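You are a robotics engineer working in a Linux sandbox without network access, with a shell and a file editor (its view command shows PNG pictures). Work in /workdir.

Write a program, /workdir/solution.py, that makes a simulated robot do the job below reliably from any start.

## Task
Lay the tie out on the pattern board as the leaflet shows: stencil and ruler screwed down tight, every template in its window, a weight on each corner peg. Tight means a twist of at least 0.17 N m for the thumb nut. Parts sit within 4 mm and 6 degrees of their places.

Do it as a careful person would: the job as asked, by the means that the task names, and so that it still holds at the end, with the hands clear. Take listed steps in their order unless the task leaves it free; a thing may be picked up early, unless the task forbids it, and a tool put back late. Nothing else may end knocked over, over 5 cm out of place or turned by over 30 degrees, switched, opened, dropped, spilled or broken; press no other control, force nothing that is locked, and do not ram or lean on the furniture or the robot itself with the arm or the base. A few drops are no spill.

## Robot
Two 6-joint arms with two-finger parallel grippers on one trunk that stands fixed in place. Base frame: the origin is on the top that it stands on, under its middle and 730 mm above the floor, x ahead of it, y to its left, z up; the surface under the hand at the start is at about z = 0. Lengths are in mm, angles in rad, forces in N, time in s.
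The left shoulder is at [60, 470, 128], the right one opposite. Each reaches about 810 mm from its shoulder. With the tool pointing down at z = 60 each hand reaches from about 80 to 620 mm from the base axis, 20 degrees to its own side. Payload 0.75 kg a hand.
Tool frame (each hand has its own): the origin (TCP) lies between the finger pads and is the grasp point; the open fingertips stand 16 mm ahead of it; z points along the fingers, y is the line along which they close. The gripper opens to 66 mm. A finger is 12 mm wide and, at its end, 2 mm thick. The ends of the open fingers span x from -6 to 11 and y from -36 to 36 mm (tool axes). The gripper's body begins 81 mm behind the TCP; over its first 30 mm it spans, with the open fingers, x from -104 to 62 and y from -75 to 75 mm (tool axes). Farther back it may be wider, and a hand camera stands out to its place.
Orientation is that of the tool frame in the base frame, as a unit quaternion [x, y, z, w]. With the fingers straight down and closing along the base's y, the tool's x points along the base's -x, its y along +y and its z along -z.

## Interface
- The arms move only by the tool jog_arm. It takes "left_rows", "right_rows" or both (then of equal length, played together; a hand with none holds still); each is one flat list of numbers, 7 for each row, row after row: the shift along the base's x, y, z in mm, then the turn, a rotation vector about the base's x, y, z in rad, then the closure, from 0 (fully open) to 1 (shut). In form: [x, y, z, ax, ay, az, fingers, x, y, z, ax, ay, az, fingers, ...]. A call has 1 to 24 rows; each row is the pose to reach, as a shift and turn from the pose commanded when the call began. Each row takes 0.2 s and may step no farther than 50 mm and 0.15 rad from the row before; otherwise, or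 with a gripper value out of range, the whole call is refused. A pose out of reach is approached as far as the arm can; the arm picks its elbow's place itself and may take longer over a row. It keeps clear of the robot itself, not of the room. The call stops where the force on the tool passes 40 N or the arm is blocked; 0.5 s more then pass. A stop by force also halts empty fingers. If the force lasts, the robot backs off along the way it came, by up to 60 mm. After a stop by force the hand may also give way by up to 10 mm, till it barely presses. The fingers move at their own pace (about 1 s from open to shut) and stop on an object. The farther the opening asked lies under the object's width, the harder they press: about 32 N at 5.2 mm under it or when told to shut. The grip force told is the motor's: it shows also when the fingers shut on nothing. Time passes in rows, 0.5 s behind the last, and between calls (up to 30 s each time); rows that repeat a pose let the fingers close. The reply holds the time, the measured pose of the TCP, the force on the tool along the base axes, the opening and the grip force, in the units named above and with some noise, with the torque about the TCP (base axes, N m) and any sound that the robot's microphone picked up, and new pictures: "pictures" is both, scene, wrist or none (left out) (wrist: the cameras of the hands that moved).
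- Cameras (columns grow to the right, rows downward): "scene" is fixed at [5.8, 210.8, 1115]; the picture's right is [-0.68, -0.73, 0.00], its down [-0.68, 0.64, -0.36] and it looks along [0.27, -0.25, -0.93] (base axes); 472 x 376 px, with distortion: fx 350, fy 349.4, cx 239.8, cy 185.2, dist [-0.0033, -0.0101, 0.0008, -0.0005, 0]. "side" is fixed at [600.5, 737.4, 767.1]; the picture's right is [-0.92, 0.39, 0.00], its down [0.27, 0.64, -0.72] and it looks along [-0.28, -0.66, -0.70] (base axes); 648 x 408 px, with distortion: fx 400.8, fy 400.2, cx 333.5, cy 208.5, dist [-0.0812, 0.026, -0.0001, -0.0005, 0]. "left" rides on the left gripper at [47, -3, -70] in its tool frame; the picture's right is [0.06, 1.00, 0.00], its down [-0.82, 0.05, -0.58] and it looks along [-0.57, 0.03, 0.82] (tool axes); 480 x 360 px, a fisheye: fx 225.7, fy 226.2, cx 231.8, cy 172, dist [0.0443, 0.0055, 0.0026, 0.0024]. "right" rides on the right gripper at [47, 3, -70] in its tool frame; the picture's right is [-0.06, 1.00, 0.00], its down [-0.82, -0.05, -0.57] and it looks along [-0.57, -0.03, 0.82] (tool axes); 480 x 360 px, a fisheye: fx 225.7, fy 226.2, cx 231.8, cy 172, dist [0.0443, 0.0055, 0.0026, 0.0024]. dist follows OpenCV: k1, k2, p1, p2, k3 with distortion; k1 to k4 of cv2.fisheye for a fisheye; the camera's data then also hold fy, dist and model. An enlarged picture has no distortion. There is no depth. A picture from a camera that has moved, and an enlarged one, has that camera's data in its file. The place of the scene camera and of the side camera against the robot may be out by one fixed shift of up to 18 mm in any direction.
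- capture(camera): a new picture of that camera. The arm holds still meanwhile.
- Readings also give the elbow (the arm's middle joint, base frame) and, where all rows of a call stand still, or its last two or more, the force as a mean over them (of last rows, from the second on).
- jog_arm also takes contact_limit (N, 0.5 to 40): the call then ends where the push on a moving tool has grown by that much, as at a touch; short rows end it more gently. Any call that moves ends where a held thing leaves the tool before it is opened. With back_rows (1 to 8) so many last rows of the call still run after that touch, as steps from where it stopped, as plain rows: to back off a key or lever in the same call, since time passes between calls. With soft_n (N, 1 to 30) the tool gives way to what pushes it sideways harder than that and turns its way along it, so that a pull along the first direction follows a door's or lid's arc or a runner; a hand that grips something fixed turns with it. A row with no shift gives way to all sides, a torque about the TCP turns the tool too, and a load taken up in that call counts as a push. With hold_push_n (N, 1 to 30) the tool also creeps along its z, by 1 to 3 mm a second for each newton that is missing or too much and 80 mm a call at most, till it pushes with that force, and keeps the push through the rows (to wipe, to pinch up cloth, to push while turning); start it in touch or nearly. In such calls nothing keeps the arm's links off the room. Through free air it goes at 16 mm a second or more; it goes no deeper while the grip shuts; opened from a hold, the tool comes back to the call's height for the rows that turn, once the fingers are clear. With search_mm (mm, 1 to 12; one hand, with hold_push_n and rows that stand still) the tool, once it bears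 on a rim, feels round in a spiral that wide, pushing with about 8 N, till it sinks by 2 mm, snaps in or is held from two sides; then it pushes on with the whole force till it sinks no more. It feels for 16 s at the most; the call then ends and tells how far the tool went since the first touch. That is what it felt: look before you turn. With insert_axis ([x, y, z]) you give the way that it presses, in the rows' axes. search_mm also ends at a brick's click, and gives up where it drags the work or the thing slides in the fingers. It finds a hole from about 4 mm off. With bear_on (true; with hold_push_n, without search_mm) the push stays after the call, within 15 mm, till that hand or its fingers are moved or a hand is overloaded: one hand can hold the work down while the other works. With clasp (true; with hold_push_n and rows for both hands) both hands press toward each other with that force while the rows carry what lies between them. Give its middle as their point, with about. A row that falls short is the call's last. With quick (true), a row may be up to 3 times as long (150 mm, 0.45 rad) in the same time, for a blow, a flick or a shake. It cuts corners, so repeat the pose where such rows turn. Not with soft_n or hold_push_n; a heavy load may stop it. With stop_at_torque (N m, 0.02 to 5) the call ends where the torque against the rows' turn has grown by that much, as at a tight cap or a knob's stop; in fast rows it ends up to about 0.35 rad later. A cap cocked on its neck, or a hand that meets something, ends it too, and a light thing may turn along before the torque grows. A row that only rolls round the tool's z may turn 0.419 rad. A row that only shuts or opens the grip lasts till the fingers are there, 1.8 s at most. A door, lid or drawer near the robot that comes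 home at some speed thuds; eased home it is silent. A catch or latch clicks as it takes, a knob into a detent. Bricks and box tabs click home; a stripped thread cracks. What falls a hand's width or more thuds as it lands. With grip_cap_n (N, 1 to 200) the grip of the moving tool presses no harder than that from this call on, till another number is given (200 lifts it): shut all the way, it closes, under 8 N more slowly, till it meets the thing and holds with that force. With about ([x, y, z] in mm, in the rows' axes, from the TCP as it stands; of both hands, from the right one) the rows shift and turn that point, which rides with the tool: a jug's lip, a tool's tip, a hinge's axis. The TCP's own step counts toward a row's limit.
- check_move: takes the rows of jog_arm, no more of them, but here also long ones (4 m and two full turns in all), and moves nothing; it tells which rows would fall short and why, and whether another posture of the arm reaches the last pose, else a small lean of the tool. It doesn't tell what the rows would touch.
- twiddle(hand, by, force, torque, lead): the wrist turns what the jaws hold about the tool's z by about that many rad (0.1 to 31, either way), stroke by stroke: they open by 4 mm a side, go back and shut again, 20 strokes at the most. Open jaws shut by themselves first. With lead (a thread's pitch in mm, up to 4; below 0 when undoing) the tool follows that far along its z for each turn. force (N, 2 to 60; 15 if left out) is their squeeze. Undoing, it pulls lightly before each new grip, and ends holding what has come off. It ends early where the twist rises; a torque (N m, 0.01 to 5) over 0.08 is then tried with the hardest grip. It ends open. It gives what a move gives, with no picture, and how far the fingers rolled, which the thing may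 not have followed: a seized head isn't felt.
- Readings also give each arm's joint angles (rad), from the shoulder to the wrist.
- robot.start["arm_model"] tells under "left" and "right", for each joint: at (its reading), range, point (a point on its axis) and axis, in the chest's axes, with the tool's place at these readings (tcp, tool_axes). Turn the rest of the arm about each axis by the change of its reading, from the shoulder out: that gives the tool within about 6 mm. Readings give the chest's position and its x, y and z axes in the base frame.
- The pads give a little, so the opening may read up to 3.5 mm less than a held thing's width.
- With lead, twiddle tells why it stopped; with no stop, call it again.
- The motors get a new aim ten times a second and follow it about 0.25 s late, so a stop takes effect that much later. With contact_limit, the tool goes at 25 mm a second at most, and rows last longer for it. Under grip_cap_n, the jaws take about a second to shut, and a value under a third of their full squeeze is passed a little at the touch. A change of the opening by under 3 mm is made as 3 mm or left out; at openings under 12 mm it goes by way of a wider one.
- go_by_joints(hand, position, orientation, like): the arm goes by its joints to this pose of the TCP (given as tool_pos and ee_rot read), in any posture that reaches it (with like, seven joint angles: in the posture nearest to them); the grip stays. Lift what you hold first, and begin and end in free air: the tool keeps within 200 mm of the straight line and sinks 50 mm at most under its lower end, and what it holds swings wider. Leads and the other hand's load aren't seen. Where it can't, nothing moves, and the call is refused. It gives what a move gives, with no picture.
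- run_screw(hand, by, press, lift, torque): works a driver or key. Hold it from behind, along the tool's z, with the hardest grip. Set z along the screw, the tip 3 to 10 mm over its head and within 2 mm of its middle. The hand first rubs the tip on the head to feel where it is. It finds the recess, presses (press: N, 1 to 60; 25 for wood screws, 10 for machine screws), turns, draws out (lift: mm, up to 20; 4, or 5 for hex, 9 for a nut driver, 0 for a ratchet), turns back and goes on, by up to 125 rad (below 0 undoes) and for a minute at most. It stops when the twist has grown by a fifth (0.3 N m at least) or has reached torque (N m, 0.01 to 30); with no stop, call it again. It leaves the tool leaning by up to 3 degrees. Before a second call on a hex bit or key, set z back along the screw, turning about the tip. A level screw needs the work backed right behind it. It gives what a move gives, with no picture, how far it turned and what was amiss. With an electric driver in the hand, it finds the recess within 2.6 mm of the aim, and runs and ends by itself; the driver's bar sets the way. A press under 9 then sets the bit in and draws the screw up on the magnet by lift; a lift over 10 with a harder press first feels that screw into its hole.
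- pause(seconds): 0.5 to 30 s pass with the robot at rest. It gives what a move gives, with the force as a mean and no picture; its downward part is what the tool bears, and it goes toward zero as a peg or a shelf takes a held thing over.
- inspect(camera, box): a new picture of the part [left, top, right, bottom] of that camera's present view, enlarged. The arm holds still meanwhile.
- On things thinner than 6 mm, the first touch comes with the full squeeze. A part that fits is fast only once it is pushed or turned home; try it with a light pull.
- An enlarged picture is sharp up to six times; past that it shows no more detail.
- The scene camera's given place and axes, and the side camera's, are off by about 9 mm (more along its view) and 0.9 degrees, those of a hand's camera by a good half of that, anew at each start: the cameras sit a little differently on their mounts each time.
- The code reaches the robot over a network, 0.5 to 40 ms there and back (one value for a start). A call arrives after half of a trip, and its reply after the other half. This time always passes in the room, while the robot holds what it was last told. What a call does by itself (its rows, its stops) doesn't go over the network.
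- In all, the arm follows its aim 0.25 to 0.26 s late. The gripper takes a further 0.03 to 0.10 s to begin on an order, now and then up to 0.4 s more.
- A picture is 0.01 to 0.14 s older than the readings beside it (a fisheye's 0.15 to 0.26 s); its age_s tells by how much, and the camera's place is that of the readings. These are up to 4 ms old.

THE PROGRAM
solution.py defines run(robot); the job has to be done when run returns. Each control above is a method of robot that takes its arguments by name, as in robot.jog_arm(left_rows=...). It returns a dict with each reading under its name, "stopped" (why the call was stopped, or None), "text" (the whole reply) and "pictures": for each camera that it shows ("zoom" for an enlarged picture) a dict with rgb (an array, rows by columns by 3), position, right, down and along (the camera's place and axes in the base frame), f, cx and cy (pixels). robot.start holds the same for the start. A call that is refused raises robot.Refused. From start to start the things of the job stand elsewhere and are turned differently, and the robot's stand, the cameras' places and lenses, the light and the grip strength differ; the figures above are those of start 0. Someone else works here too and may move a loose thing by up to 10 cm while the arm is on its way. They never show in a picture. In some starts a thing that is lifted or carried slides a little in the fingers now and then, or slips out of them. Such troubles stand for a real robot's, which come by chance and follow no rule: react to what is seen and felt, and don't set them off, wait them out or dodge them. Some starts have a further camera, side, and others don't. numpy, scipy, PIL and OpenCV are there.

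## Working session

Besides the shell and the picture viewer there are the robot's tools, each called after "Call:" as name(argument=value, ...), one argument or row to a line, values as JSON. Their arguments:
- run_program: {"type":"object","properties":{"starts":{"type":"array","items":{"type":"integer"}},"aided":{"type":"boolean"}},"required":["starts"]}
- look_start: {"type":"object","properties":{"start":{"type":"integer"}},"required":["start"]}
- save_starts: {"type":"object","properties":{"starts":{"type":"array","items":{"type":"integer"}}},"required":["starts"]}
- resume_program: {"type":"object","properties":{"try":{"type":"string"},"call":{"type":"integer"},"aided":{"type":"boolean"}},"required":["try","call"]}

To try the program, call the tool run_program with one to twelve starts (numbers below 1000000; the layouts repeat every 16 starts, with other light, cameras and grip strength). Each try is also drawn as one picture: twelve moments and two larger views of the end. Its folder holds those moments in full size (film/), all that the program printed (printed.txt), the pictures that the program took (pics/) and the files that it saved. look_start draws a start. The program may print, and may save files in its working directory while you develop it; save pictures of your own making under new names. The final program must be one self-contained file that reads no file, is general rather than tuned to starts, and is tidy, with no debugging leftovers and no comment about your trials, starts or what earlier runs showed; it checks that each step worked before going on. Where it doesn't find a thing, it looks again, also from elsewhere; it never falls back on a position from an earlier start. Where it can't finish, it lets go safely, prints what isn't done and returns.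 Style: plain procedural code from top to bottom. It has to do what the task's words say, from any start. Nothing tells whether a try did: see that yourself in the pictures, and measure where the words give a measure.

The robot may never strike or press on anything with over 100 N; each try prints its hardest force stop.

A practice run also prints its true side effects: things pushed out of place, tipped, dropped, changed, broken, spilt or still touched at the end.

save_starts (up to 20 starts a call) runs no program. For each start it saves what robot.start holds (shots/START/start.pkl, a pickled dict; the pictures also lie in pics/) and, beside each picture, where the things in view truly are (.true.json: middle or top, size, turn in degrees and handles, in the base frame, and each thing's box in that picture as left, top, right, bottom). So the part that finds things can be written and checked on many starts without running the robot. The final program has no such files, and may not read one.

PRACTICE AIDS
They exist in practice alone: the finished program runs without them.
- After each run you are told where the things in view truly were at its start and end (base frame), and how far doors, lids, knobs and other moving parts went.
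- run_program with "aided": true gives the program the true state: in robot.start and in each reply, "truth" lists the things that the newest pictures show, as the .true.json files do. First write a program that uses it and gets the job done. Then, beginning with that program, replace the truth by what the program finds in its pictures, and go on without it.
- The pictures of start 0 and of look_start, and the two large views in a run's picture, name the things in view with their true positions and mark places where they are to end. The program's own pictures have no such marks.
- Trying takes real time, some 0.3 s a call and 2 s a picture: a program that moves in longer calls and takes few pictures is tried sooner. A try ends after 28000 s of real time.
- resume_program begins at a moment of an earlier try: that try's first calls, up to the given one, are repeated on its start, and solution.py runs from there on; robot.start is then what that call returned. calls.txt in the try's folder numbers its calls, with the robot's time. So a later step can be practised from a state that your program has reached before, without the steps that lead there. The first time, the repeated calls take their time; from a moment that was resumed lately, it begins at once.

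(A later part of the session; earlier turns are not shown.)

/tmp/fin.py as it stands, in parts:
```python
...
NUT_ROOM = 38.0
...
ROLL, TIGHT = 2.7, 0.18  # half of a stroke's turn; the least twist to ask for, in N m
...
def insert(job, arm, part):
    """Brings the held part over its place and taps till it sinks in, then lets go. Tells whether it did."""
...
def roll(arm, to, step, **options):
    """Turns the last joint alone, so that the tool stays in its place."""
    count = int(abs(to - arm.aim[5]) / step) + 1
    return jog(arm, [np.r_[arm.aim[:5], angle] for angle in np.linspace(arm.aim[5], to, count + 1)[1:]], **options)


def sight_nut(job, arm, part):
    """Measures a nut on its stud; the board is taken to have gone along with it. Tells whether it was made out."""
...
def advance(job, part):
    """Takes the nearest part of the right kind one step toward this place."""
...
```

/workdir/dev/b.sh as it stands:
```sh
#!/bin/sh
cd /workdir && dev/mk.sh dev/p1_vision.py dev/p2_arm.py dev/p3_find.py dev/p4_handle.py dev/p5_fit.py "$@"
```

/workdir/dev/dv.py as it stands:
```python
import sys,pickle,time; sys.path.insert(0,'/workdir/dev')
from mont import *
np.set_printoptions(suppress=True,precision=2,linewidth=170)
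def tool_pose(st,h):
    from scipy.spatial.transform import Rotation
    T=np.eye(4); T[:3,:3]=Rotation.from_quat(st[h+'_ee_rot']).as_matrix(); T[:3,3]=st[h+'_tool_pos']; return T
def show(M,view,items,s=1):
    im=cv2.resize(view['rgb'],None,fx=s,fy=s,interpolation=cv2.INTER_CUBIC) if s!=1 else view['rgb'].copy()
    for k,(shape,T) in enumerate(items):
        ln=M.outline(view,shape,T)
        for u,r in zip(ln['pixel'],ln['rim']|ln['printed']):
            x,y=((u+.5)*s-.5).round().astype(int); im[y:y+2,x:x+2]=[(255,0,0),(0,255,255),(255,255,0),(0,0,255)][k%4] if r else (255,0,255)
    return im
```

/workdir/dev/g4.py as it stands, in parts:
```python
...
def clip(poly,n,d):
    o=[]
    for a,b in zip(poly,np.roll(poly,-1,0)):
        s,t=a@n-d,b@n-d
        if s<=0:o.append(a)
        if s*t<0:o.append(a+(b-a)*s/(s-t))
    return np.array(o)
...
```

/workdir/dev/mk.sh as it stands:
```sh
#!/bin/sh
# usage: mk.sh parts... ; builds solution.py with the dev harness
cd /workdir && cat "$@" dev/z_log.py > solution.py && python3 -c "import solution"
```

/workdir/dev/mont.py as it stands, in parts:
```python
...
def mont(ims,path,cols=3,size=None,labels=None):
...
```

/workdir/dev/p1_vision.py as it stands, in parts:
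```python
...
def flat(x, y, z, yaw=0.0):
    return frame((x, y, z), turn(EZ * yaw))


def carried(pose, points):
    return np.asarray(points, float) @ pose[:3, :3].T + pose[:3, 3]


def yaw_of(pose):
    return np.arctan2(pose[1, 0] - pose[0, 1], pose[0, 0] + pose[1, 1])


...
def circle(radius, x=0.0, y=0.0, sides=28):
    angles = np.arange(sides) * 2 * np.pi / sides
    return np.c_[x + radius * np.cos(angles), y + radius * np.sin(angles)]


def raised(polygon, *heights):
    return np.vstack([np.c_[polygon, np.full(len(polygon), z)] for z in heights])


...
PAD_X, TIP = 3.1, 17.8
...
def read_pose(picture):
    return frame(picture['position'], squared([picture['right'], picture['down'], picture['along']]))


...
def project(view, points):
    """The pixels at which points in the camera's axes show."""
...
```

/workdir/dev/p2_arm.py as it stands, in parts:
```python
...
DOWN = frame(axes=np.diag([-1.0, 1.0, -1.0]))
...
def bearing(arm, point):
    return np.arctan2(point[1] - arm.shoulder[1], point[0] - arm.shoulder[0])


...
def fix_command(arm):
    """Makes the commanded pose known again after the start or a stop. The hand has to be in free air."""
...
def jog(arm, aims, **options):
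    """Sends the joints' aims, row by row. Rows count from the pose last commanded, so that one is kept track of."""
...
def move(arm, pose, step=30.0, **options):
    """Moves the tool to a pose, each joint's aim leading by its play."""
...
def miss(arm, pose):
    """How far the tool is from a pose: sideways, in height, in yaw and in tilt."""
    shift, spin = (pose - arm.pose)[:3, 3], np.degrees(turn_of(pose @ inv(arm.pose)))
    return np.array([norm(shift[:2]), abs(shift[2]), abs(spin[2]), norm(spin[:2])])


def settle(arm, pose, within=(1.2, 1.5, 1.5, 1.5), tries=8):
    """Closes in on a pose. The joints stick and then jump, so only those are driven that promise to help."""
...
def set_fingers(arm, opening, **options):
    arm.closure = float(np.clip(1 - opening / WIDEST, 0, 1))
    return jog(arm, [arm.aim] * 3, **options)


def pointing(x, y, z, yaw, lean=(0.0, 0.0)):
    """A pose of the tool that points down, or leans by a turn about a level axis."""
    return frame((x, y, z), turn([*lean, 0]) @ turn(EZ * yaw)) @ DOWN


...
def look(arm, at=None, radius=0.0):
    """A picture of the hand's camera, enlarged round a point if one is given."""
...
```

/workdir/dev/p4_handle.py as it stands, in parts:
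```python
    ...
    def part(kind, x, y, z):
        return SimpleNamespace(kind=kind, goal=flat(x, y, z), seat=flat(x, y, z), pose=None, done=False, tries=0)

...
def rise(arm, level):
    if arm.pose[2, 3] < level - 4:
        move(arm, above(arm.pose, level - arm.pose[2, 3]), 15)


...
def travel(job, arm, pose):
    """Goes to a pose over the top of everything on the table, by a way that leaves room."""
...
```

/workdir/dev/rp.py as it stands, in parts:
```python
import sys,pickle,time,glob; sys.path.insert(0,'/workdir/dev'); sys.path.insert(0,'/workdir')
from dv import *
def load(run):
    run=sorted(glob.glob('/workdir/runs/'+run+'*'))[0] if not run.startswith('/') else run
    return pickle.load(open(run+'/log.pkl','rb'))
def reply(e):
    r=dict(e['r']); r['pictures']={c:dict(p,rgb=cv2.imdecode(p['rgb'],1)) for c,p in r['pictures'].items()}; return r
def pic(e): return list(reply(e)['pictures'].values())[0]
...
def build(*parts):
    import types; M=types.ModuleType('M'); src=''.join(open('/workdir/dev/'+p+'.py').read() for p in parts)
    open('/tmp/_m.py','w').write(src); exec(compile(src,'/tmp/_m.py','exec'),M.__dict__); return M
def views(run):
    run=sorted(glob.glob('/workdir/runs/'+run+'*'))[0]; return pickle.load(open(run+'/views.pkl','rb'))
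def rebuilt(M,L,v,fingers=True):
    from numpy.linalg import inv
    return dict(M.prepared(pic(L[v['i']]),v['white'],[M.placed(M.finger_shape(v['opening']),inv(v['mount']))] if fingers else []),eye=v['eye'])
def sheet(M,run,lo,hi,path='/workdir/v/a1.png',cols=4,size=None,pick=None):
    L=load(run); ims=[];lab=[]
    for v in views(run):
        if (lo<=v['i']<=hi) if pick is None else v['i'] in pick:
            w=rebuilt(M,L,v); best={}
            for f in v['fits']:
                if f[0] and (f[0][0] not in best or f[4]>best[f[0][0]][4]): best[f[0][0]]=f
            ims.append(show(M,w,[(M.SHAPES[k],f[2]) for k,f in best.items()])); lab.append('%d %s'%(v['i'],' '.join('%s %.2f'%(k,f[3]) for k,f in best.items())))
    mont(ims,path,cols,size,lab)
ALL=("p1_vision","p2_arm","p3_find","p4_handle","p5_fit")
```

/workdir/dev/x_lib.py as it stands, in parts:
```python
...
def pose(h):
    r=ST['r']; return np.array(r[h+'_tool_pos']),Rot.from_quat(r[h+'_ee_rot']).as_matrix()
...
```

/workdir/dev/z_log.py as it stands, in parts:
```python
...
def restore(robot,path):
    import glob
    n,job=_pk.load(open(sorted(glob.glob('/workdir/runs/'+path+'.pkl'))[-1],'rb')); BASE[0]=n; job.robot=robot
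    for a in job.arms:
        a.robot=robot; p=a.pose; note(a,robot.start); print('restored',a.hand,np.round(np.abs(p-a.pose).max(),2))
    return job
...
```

```bash
cd /workdir; cat dev/e16.py; ls runs | grep '^02[67]'; cat dev/t71.py; for d in runs/027*; do echo $d; cat $d/printed.txt | cut -c1-170 | head -70; done
```

```text
def hard(job,arm,part,level,start,by,step,stop,cap=200):
    roll(arm,start,0.4); sight_nut(job,arm,part)
    y0=nut_yaw(part)
    tool=pointing(*part.pose[:2,3],level,yaw_of(arm.pose@DOWN))
    settle(arm,tool,(1.0,1.5,9,1.2)); set_fingers(arm,0,grip_cap_n=cap); a0=arm.angles[5]; aim=arm.aim[5]-by
    r=roll(arm,aim,step,**({'stop_at_torque':stop} if stop else {}))
    a1=arm.angles[5]
    set_fingers(arm,NUT_ROOM); look(arm)
    print('X cap',cap,'by',by,'step',step,'stop',stop,'->',(r['stopped'] or '-')[11:17],'rolled %.2f'%(a0-a1),'lag %.3f'%(a1-aim),'T',r[arm.hand+'_wrist_torque'][2],'F',r[arm.hand+'_grasp_force'],'yaw',y0,nut_yaw(part),r.get('sound') or '')
    return r
def nut_yaw(part):
    return [t['yaw'] for t in TRUTH.get('now',[]) if t['name']=='thumb nut' and norm((t['centre']-part.pose[:3,3])[:2])<30]
def screw_down(job,arm,part):
    seat=(job.board@part.goal)[2,3]; level,part.pose=seat+3.5+TIP,flat(*part.pose[:3,3])
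    rise(arm,level+30); travel(job,arm,pointing(*part.pose[:2,3],level+30,bearing(arm,part.pose[:3,3])+ROLL)); fix_command(arm)
    set_fingers(arm,NUT_ROOM); sight_nut(job,arm,part)
    move(arm,pointing(*part.pose[:2,3],level,yaw_of(arm.pose@DOWN)),6)
    for i in range(12):
        if hard(job,arm,part,level,ROLL,5.4,0.4 if part.pose[2,3]>seat+1.7 else 0.12,0.06,9)['stopped']: break
    def undo(grip=True):
        roll(arm,0,0.4); sight_nut(job,arm,part); y0=nut_yaw(part)
        settle(arm,pointing(*part.pose[:2,3],level,yaw_of(arm.pose@DOWN)),(1.0,1.5,9,1.2))
        if grip: set_fingers(arm,0,grip_cap_n=200)
        T=[];A=[];a0=arm.angles[5]
        for k in range(22):
            r=jog(arm,[arm.aim+np.eye(6)[5]*0.012]); T.append(int(round(100*r[arm.hand+'_wrist_torque'][2]))); A.append(int(1000*(arm.angles[5]-a0)))
        set_fingers(arm,NUT_ROOM); look(arm); print('X undo',grip,y0,nut_yaw(part),T,A)
    undo(False)
    for n,cap in ((1,22),(8,22),(2,200),(20,22)):
        for i in range(n): hard(job,arm,part,level,2-0.8*(i%3),0.7 if i==0 else 0.4,0.03,0,cap)
        undo()
    rise(arm,level+25); raise StopIteration
def run(robot):
    global dbg
    dbg=lambda *a:None
    job=restore(robot,RESTORE)
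    try:
        for i in range(4): advance(job,job.parts[2])
    except StopIteration: pass
RESTORE='025_start1/cp_p2'
026_start4
027_start1
import re,sys,glob
for p in sorted(glob.glob('/workdir/runs/%s_*/dbg.txt'%sys.argv[1]),key=lambda p:int(re.search(r'start(\d+)',p)[1])):
    print(p.split('/')[3]); out='';last=None;free=[]
    for l in open(p):
        m=re.match(r'\[\d+\]   nut \S+ \[[^\]]*\] \[\(\[([^\]]*)\], (\S+), ',l)
        if m: last=float(m[2]); z=m[1].split(',')[2]
        m=re.match(r'\[\d+\] stroke (\w+) \[[^\]]*\] (\S+) (\S+) (\S+) (\S+) (\S+) (.*)',l)
        if m:
            st='stopped' in m[7]
            if m[1]=='False' and not st: free.append(float(m[6]))
            else:
                if free: out+='\n   free %s:'%free; free=[]
                out+=' (%d)%s%s%s'%(last,'H' if m[1]=='True' else 's',m[6],'!' if st else ''); g=m[5]
        if 'verify nut' in l: out+=' grip '+g
    print(out[:1500])
runs/027_start1
restored left 1.39
restored right 0.2
X cap 9 by 5.4 step 0.4 stop 0.06 ->  rolled 5.39 lag 0.008 T 0.08 F 8.6 yaw [127.0] [-177.0] 
X cap 9 by 5.4 step 0.4 stop 0.06 ->  rolled 5.39 lag 0.013 T 0.08 F 8.9 yaw [-177.0] [-126.0] 
X cap 9 by 5.4 step 0.4 stop 0.06 ->  rolled 5.39 lag 0.015 T 0.08 F 8.9 yaw [-126.0] [-72.0] 
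X cap 9 by 5.4 step 0.4 stop 0.06 ->  rolled 5.39 lag 0.014 T 0.1 F 7.7 yaw [-72.0] [-17.0] 
X cap 9 by 5.4 step 0.4 stop 0.06 ->  rolled 5.39 lag 0.016 T 0.05 F 8.1 yaw [-17.0] [35.0] 
X cap 9 by 5.4 step 0.4 stop 0.06 ->  rolled 5.38 lag 0.017 T 0.1 F 8.1 yaw [35.0] [92.0] 
X cap 9 by 5.4 step 0.4 stop 0.06 ->  rolled 5.38 lag 0.019 T 0.1 F 8.2 yaw [92.0] [143.0] 
  [81] STOPPED stopped in row 14 (left hand): the torque grew by the amount asked; the commanded pose is now the measured one
X cap 9 by 5.4 step 0.12 stop 0.06 -> row 14 rolled 1.41 lag 3.986 T -0.13 F 7.8 yaw [143.0] [77.0] 
X undo False [77.0] [77.0] [-2, 0, -7, -4, -5, -5, -5, -7, -1, -5, -4, -3, -3, -5, -4, -1, -4, -7, 0, -5, -7, -3] [0, 8, 18, 32, 39, 58, 72, 83, 90, 106, 118, 128, 146, 1
X cap 22 by 0.7 step 0.03 stop 0 ->  rolled 0.69 lag 0.012 T 0.17 F 20.0 yaw [77.0] [65.0] 
X undo True [65.0] [79.0] [1, -25, -25, -22, -18, -18, -17, -19, -19, -17, -16, -13, -14, -14, -15, -14, -19, -9, -11, -13, -14, -10] [0, 0, 11, 31, 41, 51, 63, 68, 78, 9
X cap 22 by 0.7 step 0.03 stop 0 ->  rolled 0.68 lag 0.005 T 0.09 F 19.2 yaw [79.0] [66.0] 
X cap 22 by 0.4 step 0.03 stop 0 ->  rolled 0.38 lag 0.019 T 0.19 F 18.7 yaw [66.0] [65.0] 
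X cap 22 by 0.4 step 0.03 stop 0 ->  rolled 0.40 lag 0.011 T 0.1 F 18.8 yaw [65.0] [65.0] 
X cap 22 by 0.4 step 0.03 stop 0 ->  rolled 0.39 lag 0.003 T 0.13 F 18.8 yaw [65.0] [65.0] 
X cap 22 by 0.4 step 0.03 stop 0 ->  rolled 0.38 lag 0.015 T 0.16 F 18.3 yaw [65.0] [65.0] 
X cap 22 by 0.4 step 0.03 stop 0 ->  rolled 0.39 lag 0.013 T 0.2 F 18.8 yaw [65.0] [64.0] 
X cap 22 by 0.4 step 0.03 stop 0 ->  rolled 0.38 lag 0.013 T 0.17 F 18.0 yaw [64.0] [64.0] 
X cap 22 by 0.4 step 0.03 stop 0 ->  rolled 0.40 lag 0.014 T 0.15 F 17.1 yaw [64.0] [64.0] 
X undo True [64.0] [78.0] [-8, -21, -27, -25, -26, -19, -25, -18, -23, -18, -17, -14, -17, -19, -18, -19, -13, -11, -12, -14, -13, -14] [0, 2, 13, 23, 40, 50, 62, 73, 87,
X cap 200 by 0.7 step 0.03 stop 0 ->  rolled 0.67 lag 0.025 T 0.31 F 33.0 yaw [78.0] [59.0] 
X cap 200 by 0.4 step 0.03 stop 0 ->  rolled 0.37 lag 0.024 T 0.29 F 33.5 yaw [59.0] [58.0] 
X undo True [58.0] [61.0] [-16, -24, -25, -23, -19, -21, -24, -19, -24, -19, -19, -22, -19, -20, -25, -21, -22, -25, -28, -27, -17, -29] [3, 6, 21, 34, 47, 54, 68, 82, 98
X cap 22 by 0.7 step 0.03 stop 0 ->  rolled 0.68 lag 0.013 T 0.25 F 18.3 yaw [61.0] [61.0] 
X cap 22 by 0.4 step 0.03 stop 0 ->  rolled 0.38 lag 0.015 T 0.22 F 18.1 yaw [61.0] [60.0] 
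X cap 22 by 0.4 step 0.03 stop 0 ->  rolled 0.39 lag 0.015 T 0.17 F 19.3 yaw [60.0] [60.0] 
X cap 22 by 0.4 step 0.03 stop 0 ->  rolled 0.39 lag 0.008 T 0.17 F 18.5 yaw [60.0] [60.0] 
X cap 22 by 0.4 step 0.03 stop 0 ->  rolled 0.39 lag 0.013 T 0.16 F 19.1 yaw [60.0] [60.0] 
X cap 22 by 0.4 step 0.03 stop 0 ->  rolled 0.38 lag 0.018 T 0.18 F 18.6 yaw [60.0] [60.0] 
X cap 22 by 0.4 step 0.03 stop 0 ->  rolled 0.38 lag 0.013 T 0.24 F 18.3 yaw [60.0] [59.0] 
X cap 22 by 0.4 step 0.03 stop 0 ->  rolled 0.39 lag 0.012 T 0.15 F 18.6 yaw [59.0] [59.0] 
X cap 22 by 0.4 step 0.03 stop 0 ->  rolled 0.39 lag 0.016 T 0.2 F 18.1 yaw [59.0] [59.0] 
X cap 22 by 0.4 step 0.03 stop 0 ->  rolled 0.38 lag 0.011 T 0.19 F 18.9 yaw [59.0] [59.0] 
X cap 22 by 0.4 step 0.03 stop 0 ->  rolled 0.39 lag 0.011 T 0.16 F 18.6 yaw [59.0] [58.0] 
X cap 22 by 0.4 step 0.03 stop 0 ->  rolled 0.38 lag 0.017 T 0.18 F 18.4 yaw [58.0] [58.0] 
X cap 22 by 0.4 step 0.03 stop 0 ->  rolled 0.38 lag 0.016 T 0.22 F 17.8 yaw [58.0] [58.0] 
X cap 22 by 0.4 step 0.03 stop 0 ->  rolled 0.39 lag 0.010 T 0.18 F 18.4 yaw [58.0] [58.0] 
X cap 22 by 0.4 step 0.03 stop 0 ->  rolled 0.38 lag 0.020 T 0.18 F 18.4 yaw [58.0] [57.0] 
X cap 22 by 0.4 step 0.03 stop 0 ->  rolled 0.38 lag 0.009 T 0.24 F 18.1 yaw [57.0] [57.0] 
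X cap 22 by 0.4 step 0.03 stop 0 ->  rolled 0.39 lag 0.010 T 0.2 F 18.1 yaw [57.0] [57.0] 
X cap 22 by 0.4 step 0.03 stop 0 ->  rolled 0.39 lag 0.019 T 0.19 F 18.3 yaw [57.0] [57.0] 
X cap 22 by 0.4 step 0.03 stop 0 ->  rolled 0.39 lag 0.010 T 0.22 F 17.8 yaw [57.0] [57.0] 
X cap 22 by 0.4 step 0.03 stop 0 ->  rolled 0.39 lag 0.014 T 0.23 F 17.9 yaw [57.0] [56.0] 
X undo True [56.0] [61.0] [-7, -20, -22, -24, -18, -24, -15, -19, -16, -13, -21, -19, -22, -22, -27, -28, -28, -27, -28, -32, -32, -28] [0, 2, 10, 24, 38, 47, 68, 79, 91,
```

```bash
cd /workdir; for d in runs/028* runs/031*; do echo -n "$d "; grep '] stroke True' $d/dbg.txt | sed 's/\[[^]]*\]//g' | awk '{n++; g+=$6; if($0~/torque grew/)s++} END{printf "hard %d stops %d grip %.1f\n",n,s,g/n}'; done
```

```text
runs/028_start15 hard 13 stops 4 grip 25.2
runs/028_start16 hard 5 stops 4 grip 33.0
runs/028_start18 hard 7 stops 4 grip 27.1
runs/028_start19 hard 4 stops 4 grip 32.9
runs/028_start20 hard 5 stops 4 grip 32.9
runs/028_start21 hard 13 stops 4 grip 26.4
runs/028_start22 hard 8 stops 4 grip 32.8
runs/028_start23 hard 7 stops 4 grip 28.0
runs/028_start24 hard 11 stops 4 grip 25.0
runs/028_start25 hard 4 stops 4 grip 32.9
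runs/028_start26 hard 4 stops 4 grip 29.1
runs/028_start27 hard 8 stops 4 grip 26.1
runs/031_start28 hard 5 stops 4 grip 31.0
runs/031_start29 hard 4 stops 4 grip 33.1
runs/031_start30 hard 6 stops 4 grip 33.1
runs/031_start31 hard 7 stops 4 grip 30.0
runs/031_start32 hard 5 stops 4 grip 33.1
runs/031_start33 hard 7 stops 4 grip 32.8
runs/031_start34 hard 5 stops 4 grip 32.8
runs/031_start35 hard 4 stops 4 grip 32.8
runs/031_start36 hard 154 stops 4 grip 20.0
runs/031_start37 hard 4 stops 4 grip 33.1
runs/031_start38 hard 6 stops 4 grip 32.9
runs/031_start39 hard 17 stops 4 grip 24.0
```

```bash
cd /workdir; python3 - <<'EOF'
import sys; sys.path.insert(0,'dev')
from rp import *
L=load('027_start1')
for e in L[::-1]:
    if e['r'] and e['r'].get('truth'):
        print([t for t in e['r']['truth'] if 'nut' in t['name']][:1]); print([ (t['name']) for t in e['r']['truth']]); break
L=load('031_start36')
print(L[278]['r']['text']); print(L[278]['kw'])
EOF
grep -n 'stroke' runs/031_start36/dbg.txt | grep stopped | cut -c1-190; grep 'stroke' runs/031_start39/dbg.txt | cut -c1-150
```

```text
[{'name': 'thumb nut', 'centre': [330.0, 87.0, 41.0], 'size': [25.0, 25.0, 15.0], 'yaw': 61.0, 'tilt': 0, 'foot_top_z': [34.0, 49.0]}]
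['pattern board', 'tie stencil', 'guide ruler', 'knot template', 'upper blade template', 'middle blade template', 'lower blade template', 'tip template', 'collar template', 'collar template', 'pattern weight', 'pattern weight', 'pattern weight', 'pattern weight', 'thumb nut', 'thumb nut']
time_s: 419.1
left_tool_pos: [328.5, 87.2, 56.2]
left_ee_rot: [-0.651, 0.758, 0.001, -0.036]
left_ft_force: [0.8, -1.9, 0.5]
left_wrist_torque: [0.02, -0.08, 0.09]
left_gripper_width: 23.6
left_grasp_force: 19.8
left_joint angles: [0.929, 0.469, 0.0, 1.489, 0.079, 1.18, 2.318]
left_elbow: [173.0, 319.0, 369.2]
right_tool_pos: [309.2, -465.8, 233.9]
right_ee_rot: [0.052, 0.998, 0.015, 0.01]
right_ft_force: [-0.2, 0.1, 1.0]
right_wrist_torque: [0.0, -0.02, -0.01]
right_gripper_width: 50.4
right_grasp_force: 0.0
right_joint angles: [-0.007, -0.377, 0.0, 1.932, 0.03, 1.566, 0.098]
right_elbow: [5.3, -469.9, 428.8]
left joints allow a turn about the tool's z of: [5.236, -0.698]
chest position: [0.0, 0.1, 128.1]
chest axes: [[1.0, 0.0, 0.0], [0.0, 1.0, 0.0], [0.0, 0.0, 1.0]]
{'left_rows': [0.0022142444395285565, -6.215153135258333e-05, -8.10022283701528e-05, -0.0010940682042447278, -0.0018458225558533523, -0.02849074383843588, 1.0, 0.004424070080233378, -0.00018749602085676997, -0.00015774070519114503, -0.002188136408489452, -0.0036916451117067314, -0.0569814876768719, 1.0, 0.006627686325714421, -0.00037588237526620105, -0.000230156458798092, -0.003282204612734168, -0.005537467667560097, -0.08547223151530782, 1.0, 0.008823308242995154, -0.0006271083597937377, -0.0002981940484971801, -0.004376272816978877, -0.007383290223413469, -0.11396297535374376, 1.0, 0.011009158017884602, -0.0009409207787314244, -0.0003618016084487863, -0.005470341021223606, -0.00922911277926683, -0.14245371919217964, 1.0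, 0.013183466405678246, -0.001317015697310353, -0.0004209308890494867, -0.006564409225468326, -0.011074935335120195, -0.17094446303061556, 1.0, 0.015344474173275557, -0.0017550387050562222, -0.000475537295670847, -0.007658477429713062, -0.01292075789097359, -0.19943520686905197, 1.0, 0.0174904335333963, -0.0022545852188784465, -0.0005255799231065339, -0.008752545633957784, -0.014766580446826955, -0.2279259507074878, 1.0, 0.019619609568962915, -0.0028152008294739517, -0.0005710215890246673, -0.009846613838202518, -0.016612403002680316, -0.25641669454592353, 1.0, 0.021730281647933225, -0.0034363816862708063, -0.0006118288624747947, -0.010940682042447223, -0.018458225558533665, -0.28490743838435933, 1.0, 0.02382074482460439, -0.004117574923071743, -0.0006479720904906117, -0.012034750246691933, -0.02030404811438703, -0.3133981822227952, 1.0, 0.02588931122846816, -0.0048581791250228434, -0.0006794254213104978, -0.013128818450936655, -0.022149870670240386, -0.34188892606123095, 1.0, 0.02793431143976477, -0.0056575448327578215, -0.00070616682404534, -0.014222886655181392, -0.02399569322609378, -0.3703796698996674, 1.0, 0.029954095848722773, -0.006514975087299035, -0.0007281781060726189, -0.015316954859426109, -0.025841515781947138, -0.39887041373810317, 1.0], 'stop_at_torque': 0.24}
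95:[273] stroke False [0.28 0.07 0.24] 0.52 2.24 23.6 20.3 -0.16 stopped in row 4 (left hand): the torque grew by t 
159:[396] stroke False [ 0.1  -0.1  -0.85] 0.04 2.42 23.6 19.8 -0.15 stopped in row 3 (left hand): the torque grew by t 
244:[562] stroke False [ 0.26  0.98 -0.92] 0.25 2.66 24.0 19.7 -0.11 stopped in row 2 (left hand): the torque grew by t 
329:[760] stroke False [ 0.13 -0.41 -1.78] 0.28 2.62 24.0 20.0 -0.11 stopped in row 3 (left hand): the torque grew by t 
348:[807] stroke True [ 1.13  1.51 -0.27] 0.75 1.74 24.0 19.8 0.06 stopped in row 8 (left hand): the torque grew by t 
352:[813] stroke True [-1.36 -0.76 -0.36] 0.31 0.95 24.0 20.3 0.06 stopped in row 7 (left hand): the torque grew by t 
399:[918] stroke False [-1.17 -0.03  1.5 ] 0.68 2.3 24.0 20.0 -0.13 stopped in row 4 (right hand): the torque grew by  
463:[1054] stroke False [-1.08 -0.18  0.86] 0.09 2.51 24.0 19.2 -0.17 stopped in row 3 (right hand): the torque grew by  
548:[1237] stroke False [10.09 -9.93 -1.53] 1.41 1.11 0.0 15.8 -0.06 stopped in row 12 (right hand): the held thing lef 
552:[1248] stroke False [-0.15  0.23 -0.75] 0.13 2.38 23.6 20.3 -0.11 stopped in row 3 (right hand): the torque grew by  
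604:[1364] stroke True [ 1.17  0.92 -0.98] 0.44 2.59 24.0 19.7 0.06 stopped in row 5 (right hand): the torque grew by  
632:[1445] stroke True [ 0.69 -0.01 -0.72] 0.25 1.75 24.0 20.0 -0.08 stopped in row 7 (right hand): the torque grew by  
[225] stroke False [-0.88  0.22  0.34] 0.63 -2.69 24.0 18.9 0.09  
[230] stroke False [0.4  0.23 0.23] 0.49 -2.69 23.8 18.3 0.04  
[235] stroke False [0.24 0.46 0.06] 0.53 -2.68 23.5 19.0 0.04  
[241] stroke False [ 1.42  0.03 -0.11] 0.46 -2.68 23.5 18.9 0.03  
[246] stroke False [ 1.32 -0.2  -0.07] 0.61 -2.69 23.8 19.1 0.07  
[251] stroke False [1.61 0.41 0.53] 0.62 -2.69 23.8 18.7 0.05  
[257] stroke False [ 0.69  0.92 -2.73] 0.99 -2.69 24.0 19.5 0.08  
[264] stroke False [ 0.65 -0.15 -1.22] 1.0 2.36 23.8 17.9 -0.12 stopped in row 4 (left hand): the torque grew by t 
[270] stroke True [-0.02 -2.14 -0.99] 1.12 2.31 23.5 23.5 0.15  
[276] stroke True [-2.12 -2.01 -0.61] 1.17 1.53 23.5 24.0 0.15  
[281] stroke True [-0.85 -0.45 -1.03] 1.1 0.93 23.8 23.1 -0.07 stopped in row 8 (left hand): the torque grew by t 
[289] stroke True [-1.07 -0.48 -1.06] 1.09 0.17 23.8 23.7 -0.03 stopped in row 7 (left hand): the torque grew by t 
[391] stroke False [-0.51  0.27  0.24] 0.94 -2.68 23.5 19.3 0.05  
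[397] stroke False [-0.81 -1.15 -2.8 ] 0.48 -2.69 23.8 19.4 0.02  
[404] stroke False [-0.77 -0.33 -0.61] 0.37 -2.69 24.0 18.6 0.06  
[412] stroke False [-1.47 -0.55 -1.4 ] 0.48 -2.69 24.0 19.0 0.06  
[419] stroke False [-0.62 -0.94 -0.34] 0.27 -2.69 23.8 17.8 0.08  
[424] stroke False [-0.27  0.45  0.22] 0.61 -2.69 23.5 18.1 0.07  
[429] stroke False [-0.17 -0.3   0.36] 0.44 -2.69 23.8 19.0 0.04  
[435] stroke False [ 1.5  -0.1   0.25] 0.55 2.17 23.8 18.9 -0.13 stopped in row 5 (right hand): the torque grew by  
[441] stroke True [-1.09 -0.02  0.46] 0.16 2.33 23.5 24.1 0.25  
[447] stroke True [-1.89  1.31  0.95] 0.44 1.56 23.5 24.3 0.22  
[455] stroke True [ 0.8  -2.05 -2.13] 0.36 0.75 23.5 24.0 0.23  
[466] stroke True [0.7  0.78 0.19] 0.86 -0.07 23.8 23.6 0.19  
[476] stroke True [-2.17  0.44  1.4 ] 0.66 2.27 23.8 24.2 0.17  
[483] stroke True [-1.84  2.03  0.68] 0.27 1.53 23.5 24.4 0.25  
[495] stroke True [0.19 0.48 0.6 ] 0.68 0.72 23.5 24.0 0.21  
[503] stroke True [0.47 0.51 3.11] 0.88 -0.06 23.5 24.0 0.24  
[516] stroke True [-1.59  0.34  0.83] 0.95 2.29 23.5 23.6 0.22  
[524] stroke True [-0.53  0.63  0.92] 0.91 1.54 23.5 24.5 0.21  
[532] stroke True [-0.13  0.64  2.58] 1.08 0.73 23.5 24.4 0.18  
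[541] stroke True [-0.26 -1.43 -1.19] 1.06 0.22 23.8 24.2 -0.05 stopped in row 5 (right hand): the torque grew by  
[553] stroke True [-0.41  0.57  0.84] 0.92 2.66 24.0 23.8 -0.13 stopped in row 4 (right hand): the torque grew by  
```

```bash
cd /workdir; cat > dev/e18.py <<'EOF'

def hard(job,arm,part,level,start,by,step,stop,cap=200,tag=''):
    roll(arm,start,0.4); sight_nut(job,arm,part)
    y0=nut_yaw(part)
    tool=pointing(*part.pose[:2,3],level,yaw_of(arm.pose@DOWN))
    settle(arm,tool,(1.0,1.5,9,1.2)); set_fingers(arm,0,grip_cap_n=cap); a0=arm.angles[5]; aim=arm.aim[5]-by
    r=roll(arm,aim,step,**({'stop_at_torque':stop} if stop else {}))
    a1=arm.angles[5]; off=miss(arm,tool)[0]
    set_fingers(arm,NUT_ROOM); look(arm)
    print('X',tag,'cap',cap,'by',by,'step',step,'stop',stop,'->',(r['stopped'] or '-')[11:17],'rolled %.2f'%(a0-a1),'off %.1f'%off,'T',r[arm.hand+'_wrist_torque'][2],'F',r[arm.hand+'_grasp_force'],'yaw',y0,nut_yaw(part),[(t['centre'][:2],t['yaw']) for t in TRUTH['now'] if t['name']=='pattern board'],r.get('sound') or '')
    return r
def nut_yaw(part):
    return [t['yaw'] for t in TRUTH.get('now',[]) if t['name']=='thumb nut' and norm((t['centre']-part.pose[:3,3])[:2])<30]
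def screw_down(job,arm,part):
    seat=(job.board@part.goal)[2,3]; level,part.pose=seat+3.5+TIP,flat(*part.pose[:3,3])
    set_fingers(arm,NUT_ROOM); rise(arm,level+30); travel(job,arm,pointing(*part.pose[:2,3],level+30,bearing(arm,part.pose[:3,3])+ROLL)); fix_command(arm)
    sight_nut(job,arm,part)
    move(arm,pointing(*part.pose[:2,3],level,yaw_of(arm.pose@DOWN)),6)
    for i in range(12):
        if hard(job,arm,part,level,ROLL,5.4,0.4 if part.pose[2,3]>seat+1.7 else 0.12,0.06,9)['stopped']: break
    def undo(grip=True,n=45):
        roll(arm,0,0.4); sight_nut(job,arm,part); y0=nut_yaw(part)
        settle(arm,pointing(*part.pose[:2,3],level,yaw_of(arm.pose@DOWN)),(1.0,1.5,9,1.2))
        if grip: set_fingers(arm,0,grip_cap_n=200)
        T=[];a0=arm.angles[5]
        for k in range(n):
            r=jog(arm,[arm.aim+np.eye(6)[5]*0.0175]); T.append(int(round(100*r[arm.hand+'_wrist_torque'][2])))
        set_fingers(arm,NUT_ROOM); look(arm); print('X undo',grip,y0,nut_yaw(part),T,int(np.degrees(arm.angles[5]-a0)))
    def forward(n=55):
        roll(arm,1.5,0.4); sight_nut(job,arm,part); y0=nut_yaw(part)
        settle(arm,pointing(*part.pose[:2,3],level,yaw_of(arm.pose@DOWN)),(1.0,1.5,9,1.2))
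        set_fingers(arm,0,grip_cap_n=200)
        T=[];Y=[]
        for k in range(n):
            r=jog(arm,[arm.aim-np.eye(6)[5]*0.0175]); T.append(int(round(100*r[arm.hand+'_wrist_torque'][2])))
            if k%5==4: look(arm); Y+=nut_yaw(part)
        set_fingers(arm,NUT_ROOM); look(arm); print('X forward',y0,nut_yaw(part),T,Y)
    undo(False,20)
    hard(job,arm,part,level,2,0.7,0.03,0,tag='first')
    undo(); forward()
    for k,stop in enumerate((0.12,0.13,0.14,0.15,0.16,0.17)*2): hard(job,arm,part,level,2.7-0.8*(k%4),0.4,0.03,stop,tag='scan')
    for by,step in ((2.0,0.06),(2.0,0.4),(0.4,0.008)):
        undo(n=25)
        hard(job,arm,part,level,2,0.9,0.03,0,tag='first')
        for k in range(5): hard(job,arm,part,level,2.7-0.8*(k%3),by,step,0,tag='creep')
    rise(arm,level+25); raise StopIteration
def run(robot):
    global dbg
    dbg=lambda *a:None
    job=restore(robot,RESTORE)
    try:
        for i in range(4): advance(job,job.parts[2])
    except StopIteration: pass
RESTORE='031_start36/cp_p2'
EOF
dev/b.sh dev/e18.py
```

```text
(no output)
```

Call:
resume_program(
  try="031_start36",
  call=192,
  aided=true,
)

```text
start 36: the program ran to its end; ended at 1129 s after 716 calls; force stops 0; side effects: none; picture: runs/032_start36/film.png
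truly, at the start (base frame, mm): pattern board middle [395.0, -10.0, 28.0], turned -90.0 degrees; tie stencil middle [385.0, 374.0, 21.0], turned 90.0 degrees; guide ruler middle [230.0, -10.0, 20.0], turned -90.0 degrees; knot template middle [405.0, -357.0, 21.0], turned 32.0 degrees; upper blade template middle [504.0, -268.0, 21.0], turned -78.0 degrees; middle blade template middle [310.0, -408.0, 21.0], turned -80.0 degrees; lower blade template middle [310.0, -260.0, 21.0], turned -100.0 degrees; tip template middle [407.0, -444.0, 21.0], turned -105.0 degrees; collar template middle [524.0, -335.0, 19.0], turned 21.0 degrees; collar template middle [391.0, -265.0, 21.0], turned -75.0 degrees; pattern weight middle [228.0, 175.0, 20.0], turned -90.0 degrees; pattern weight middle [228.0, -195.0, 20.0], turned -90.0 degrees; pattern weight middle [228.0, -285.0, 20.0], turned -90.0 degrees; pattern weight middle [228.0, -375.0, 20.0], turned -90.0 degrees; thumb nut middle [81.0, 293.0, 8.0], turned 171.0 degrees; thumb nut middle [261.0, 390.0, 17.0], turned 60.0 degrees
truly, at the end (base frame, mm): pattern board middle [438.0, -36.0, 27.0], turned -91.0 degrees; tie stencil middle [438.0, -35.0, 36.0], turned -91.0 degrees; guide ruler middle [374.0, -34.0, 31.0], turned -91.0 degrees; knot template middle [405.0, -357.0, 21.0], turned 32.0 degrees; upper blade template middle [505.0, -269.0, 21.0], turned -78.0 degrees; middle blade template middle [311.0, -409.0, 21.0], turned -80.0 degrees; lower blade template middle [311.0, -261.0, 21.0], turned -100.0 degrees; tip template middle [407.0, -445.0, 21.0], turned -105.0 degrees; collar template middle [528.0, -335.0, 18.0], turned 17.0 degrees; collar template middle [391.0, -266.0, 21.0], turned -75.0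 degrees; pattern weight middle [229.0, 175.0, 20.0], turned -90.0 degrees; pattern weight middle [229.0, -195.0, 20.0], turned -90.0 degrees; pattern weight middle [229.0, -285.0, 20.0], turned -90.0 degrees; pattern weight middle [229.0, -375.0, 20.0], turned -90.0 degrees; thumb nut middle [81.0, 293.0, 8.0], turned 171.0 degrees; thumb nut middle [377.0, 60.0, 41.0], turned 1.0 degrees
X creep cap 200 by 0.4 step 0.008 stop 0 ->  rolled 0.40 off 0.8 T 0.03 F 15.6 yaw [] [] [([438.0, -36.0], -91.0)]
```

```bash
cd /workdir; grep -v STOPPED runs/032*/dbg.txt | cut -c1-420
```

```text
restored left 1.83
restored right 0.2
X  cap 9 by 5.4 step 0.4 stop 0.06 ->  rolled 5.39 off 0.5 T 0.07 F 8.1 yaw [30.0] [82.0] [([395.0, -10.0], -90.0)] 
X  cap 9 by 5.4 step 0.4 stop 0.06 ->  rolled 5.39 off 0.6 T 0.07 F 8.2 yaw [82.0] [140.0] [([395.0, -10.0], -90.0)] 
X  cap 9 by 5.4 step 0.4 stop 0.06 ->  rolled 5.39 off 0.3 T 0.13 F 7.6 yaw [140.0] [-165.0] [([395.0, -10.0], -90.0)] 
X  cap 9 by 5.4 step 0.4 stop 0.06 ->  rolled 5.38 off 0.5 T 0.09 F 7.5 yaw [-165.0] [-105.0] [([395.0, -10.0], -90.0)] 
X  cap 9 by 5.4 step 0.4 stop 0.06 ->  rolled 5.39 off 0.5 T 0.1 F 7.9 yaw [-105.0] [-51.0] [([395.0, -10.0], -90.0)] 
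X  cap 9 by 5.4 step 0.4 stop 0.06 ->  rolled 5.38 off 0.8 T 0.06 F 8.2 yaw [-51.0] [3.0] [([395.0, -10.0], -90.0)] 
X  cap 9 by 5.4 step 0.4 stop 0.06 ->  rolled 5.39 off 0.6 T 0.06 F 7.5 yaw [3.0] [55.0] [([395.0, -10.0], -90.0)] 
X  cap 9 by 5.4 step 0.12 stop 0.06 -> row 13 rolled 1.39 off 7.8 T -0.08 F 7.7 yaw [55.0] [14.0] [([395.0, -10.0], -90.0)] 
X undo False [14.0] [14.0] [-7, -9, -2, -7, -2, 0, -7, -3, -4, -4, -6, -4, -2, -6, -6, -7, -5, -3, -6, -4] 19
X first cap 200 by 0.7 step 0.03 stop 0 ->  rolled 0.68 off 0.9 T 0.12 F 20.3 yaw [14.0] [8.0] [([395.0, -10.0], -90.0)] 
X undo True [8.0] [45.0] [-9, -16, -16, -13, -6, -13, -20, -22, -16, -17, -18, -17, -17, -17, -14, -9, -14, -14, -12, -11, -11, -15, -8, -5, -9, -7, -11, -10, -4, -9, -8, -12, -9, -7, -4, -5, -8, -6, -6, -6, -9, -12, -7, -9, -6] 44
X forward [45.0] [7.0] [5, 8, 4, 6, 6, 6, 9, 7, 10, 8, 11, 13, 6, 8, 12, 7, 13, 8, 9, 15, 11, 7, 11, 9, 11, 13, 14, 18, 14, 12, 18, 15, 14, 15, 19, 21, 23, 26, 21, 22, 18, 21, 17, 14, 16, 18, 16, 14, 15, 10, 14, 11, 14, 20, 22] [41.0, 36.0, 31.0, 26.0, 21.0, 16.0, 11.0, 8.0, 8.0, 7.0, 7.0]
X scan cap 200 by 0.4 step 0.03 stop 0.12 -> row 10 rolled 0.25 off 0.5 T -0.05 F 19.8 yaw [7.0] [7.0] [([394.0, -8.0], -90.0)] 
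X scan cap 200 by 0.4 step 0.03 stop 0.13 ->  rolled 0.39 off 0.1 T 0.21 F 20.2 yaw [7.0] [6.0] [([394.0, -8.0], -90.0)] 
X scan cap 200 by 0.4 step 0.03 stop 0.14 ->  rolled 0.39 off 0.7 T 0.21 F 19.9 yaw [6.0] [6.0] [([394.0, -8.0], -90.0)] 
X scan cap 200 by 0.4 step 0.03 stop 0.15 -> row 11 rolled 0.29 off 0.2 T -0.05 F 20.1 yaw [6.0] [5.0] [([394.0, -8.0], -90.0)] 
X scan cap 200 by 0.4 step 0.03 stop 0.16 ->  rolled 0.39 off 1.6 T 0.19 F 19.4 yaw [5.0] [5.0] [([394.0, -8.0], -90.0)] 
X scan cap 200 by 0.4 step 0.03 stop 0.17 ->  rolled 0.39 off 0.1 T 0.18 F 20.1 yaw [5.0] [4.0] [([394.0, -8.0], -90.0)] 
X scan cap 200 by 0.4 step 0.03 stop 0.12 ->  rolled 0.39 off 0.7 T 0.23 F 19.6 yaw [4.0] [4.0] [([394.0, -8.0], -90.0)] 
X scan cap 200 by 0.4 step 0.03 stop 0.13 -> row 14 rolled 0.36 off 1.6 T -0.05 F 19.8 yaw [4.0] [4.0] [([394.0, -8.0], -90.0)] 
X scan cap 200 by 0.4 step 0.03 stop 0.14 -> row 14 rolled 0.38 off 0.5 T -0.01 F 19.9 yaw [4.0] [3.0] [([394.0, -8.0], -90.0)] 
X scan cap 200 by 0.4 step 0.03 stop 0.15 ->  rolled 0.38 off 0.7 T 0.2 F 19.9 yaw [3.0] [3.0] [([394.0, -8.0], -90.0)] 
X scan cap 200 by 0.4 step 0.03 stop 0.16 ->  rolled 0.39 off 0.3 T 0.23 F 19.7 yaw [3.0] [3.0] [([394.0, -8.0], -90.0)] 
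X scan cap 200 by 0.4 step 0.03 stop 0.17 ->  rolled 0.39 off 2.1 T 0.22 F 19.4 yaw [3.0] [2.0] [([394.0, -8.0], -90.0)] 
X undo True [2.0] [19.0] [-13, -17, -18, -19, -23, -24, -23, -24, -26, -19, -19, -19, -20, -18, -16, -15, -14, -19, -13, -12, -17, -12, -16, -10, -13] 24
X first cap 200 by 0.9 step 0.03 stop 0 ->  rolled 0.87 off 1.7 T 0.24 F 20.4 yaw [19.0] [5.0] [([394.0, -8.0], -90.0)] 
X creep cap 200 by 2.0 step 0.06 stop 0 ->  rolled 1.98 off 0.6 T 0.14 F 20.2 yaw [5.0] [4.0] [([394.0, -8.0], -90.0)] 
X creep cap 200 by 2.0 step 0.06 stop 0 ->  rolled 1.97 off 9.6 T 0.13 F 19.9 yaw [4.0] [0.0] [([397.0, -12.0], -90.0)] 
X creep cap 200 by 2.0 step 0.06 stop 0 ->  rolled 1.98 off 1.4 T 0.22 F 19.5 yaw [0.0] [0.0] [([397.0, -12.0], -90.0)] 
X creep cap 200 by 2.0 step 0.06 stop 0 ->  rolled 1.96 off 2.1 T 0.22 F 20.3 yaw [0.0] [-1.0] [([397.0, -12.0], -90.0)] 
X creep cap 200 by 2.0 step 0.06 stop 0 ->  rolled 1.97 off 1.9 T 0.24 F 19.8 yaw [-1.0] [-1.0] [([396.0, -12.0], -90.0)] 
X undo True [-1.0] [1.0] [-22, -23, -27, -18, -23, -21, -19, -24, -16, -18, -17, -16, -16, -16, -15, -10, -8, -2, -12, -10, -8, -11, -13, -10, -16] 24
X first cap 200 by 0.9 step 0.03 stop 0 -> row 6  rolled 0.88 off 10.9 T -0.01 F 16.3 yaw [1.0] [0.0] [([402.0, -14.0], -91.0)] 
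X creep cap 200 by 2.0 step 0.4 stop 0 -> row 4  rolled 0.43 off 6.9 T -0.07 F 16.0 yaw [-1.0] [-2.0] [([398.0, 2.0], -93.0)] 
X creep cap 200 by 2.0 step 0.4 stop 0 -> row 8  rolled 1.29 off 8.5 T -0.07 F 15.9 yaw [-2.0] [-4.0] [([405.0, -2.0], -95.0)] 
X creep cap 200 by 2.0 step 0.4 stop 0 -> row 8  rolled 1.73 off 8.7 T -0.03 F 15.8 yaw [-4.0] [-4.0] [([410.0, -11.0], -95.0)] 
X creep cap 200 by 2.0 step 0.4 stop 0 ->  rolled 1.99 off 3.6 T 0.19 F 15.8 yaw [-8.0] [-6.0] [([421.0, 3.0], -98.0)] 
X creep cap 200 by 2.0 step 0.4 stop 0 -> row 5  rolled 0.72 off 7.2 T 0.05 F 15.5 yaw [-6.0] [-4.0] [([411.0, 8.0], -96.0)] 
X undo True [-4.0] [-2.0] [-7, -9, -5, -8, -4, -9, -8, -6, -8, -5, -8, -12, -6, -4, -10, -7, -7, -11, -11, -11, -14, -9, -11, -13, -8] 24
X first cap 200 by 0.9 step 0.03 stop 0 ->  rolled 0.88 off 43.6 T 0.05 F 15.5 yaw [-1.0] [-1.0] [([439.0, -24.0], -93.0)] 
X creep cap 200 by 0.4 step 0.008 stop 0 ->  rolled 0.39 off 9.3 T 0.08 F 15.5 yaw [-1.0] [-1.0] [([439.0, -24.0], -93.0)] 
X creep cap 200 by 0.4 step 0.008 stop 0 ->  rolled 0.40 off 20.5 T 0.07 F 16.0 yaw [-1.0] [] [([437.0, -35.0], -91.0)] 
X creep cap 200 by 0.4 step 0.008 stop 0 ->  rolled 0.39 off 15.0 T 0.1 F 14.2 yaw [] [] [([438.0, -36.0], -91.0)] 
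X creep cap 200 by 0.4 step 0.008 stop 0 ->  rolled 0.39 off 3.2 T 0.04 F 15.7 yaw [] [] [([438.0, -36.0], -91.0)] 
X creep cap 200 by 0.4 step 0.008 stop 0 ->  rolled 0.40 off 0.8 T 0.03 F 15.6 yaw [] [] [([438.0, -36.0], -91.0)] 
```

```bash
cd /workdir
cat > dev/t74.py <<'EOF'
import sys; sys.path.insert(0,'/workdir/dev')
from rp import *
import numpy as np
from numpy.linalg import inv
M=build(*ALL); run='031_start33'; L=load(run); ims=[];lab=[]
for v in views(run):
    if v['i'] in (925,926,992,1015,924,923,1051,1039,1096):
        w=rebuilt(M,L,v); im=np.ascontiguousarray(pic(L[v['i']])['rgb']).copy()
        for r,z,c in ((45,0,(255,0,0)),(20,30,(0,255,0)),(20,100,(0,255,0)),(20,150,(0,255,0))):
            p=M.project(w,M.carried(inv(v['eye']),M.raised(M.circle(r),z)))
            for q in p: cv2.circle(im,tuple(int(t) for t in np.clip(q,-99,999)),1,c,-1)
        ims.append(im); lab.append(str(v['i']))
for cam in ('scene','side'):
    if cam in L[0]['r']['pictures']:
        P=reply(L[0])['pictures'][cam]; im=P['rgb'].copy()
        for r,z,c in ((45,0,(255,0,0)),(20,30,(0,255,0)),(20,100,(0,255,0)),(20,200,(0,255,0)),(20,300,(0,255,0))):
            for q in M.project(P,M.carried(inv(M.read_pose(P)),M.raised(M.circle(r,sides=12),z))): cv2.circle(im,tuple(int(t) for t in q),0,c,-1)
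        ims.append(im); lab.append(cam)
mont(ims,'/workdir/v/a1.png',3,None,lab)
EOF
python3 dev/t74.py
```

```text
(no output)
```

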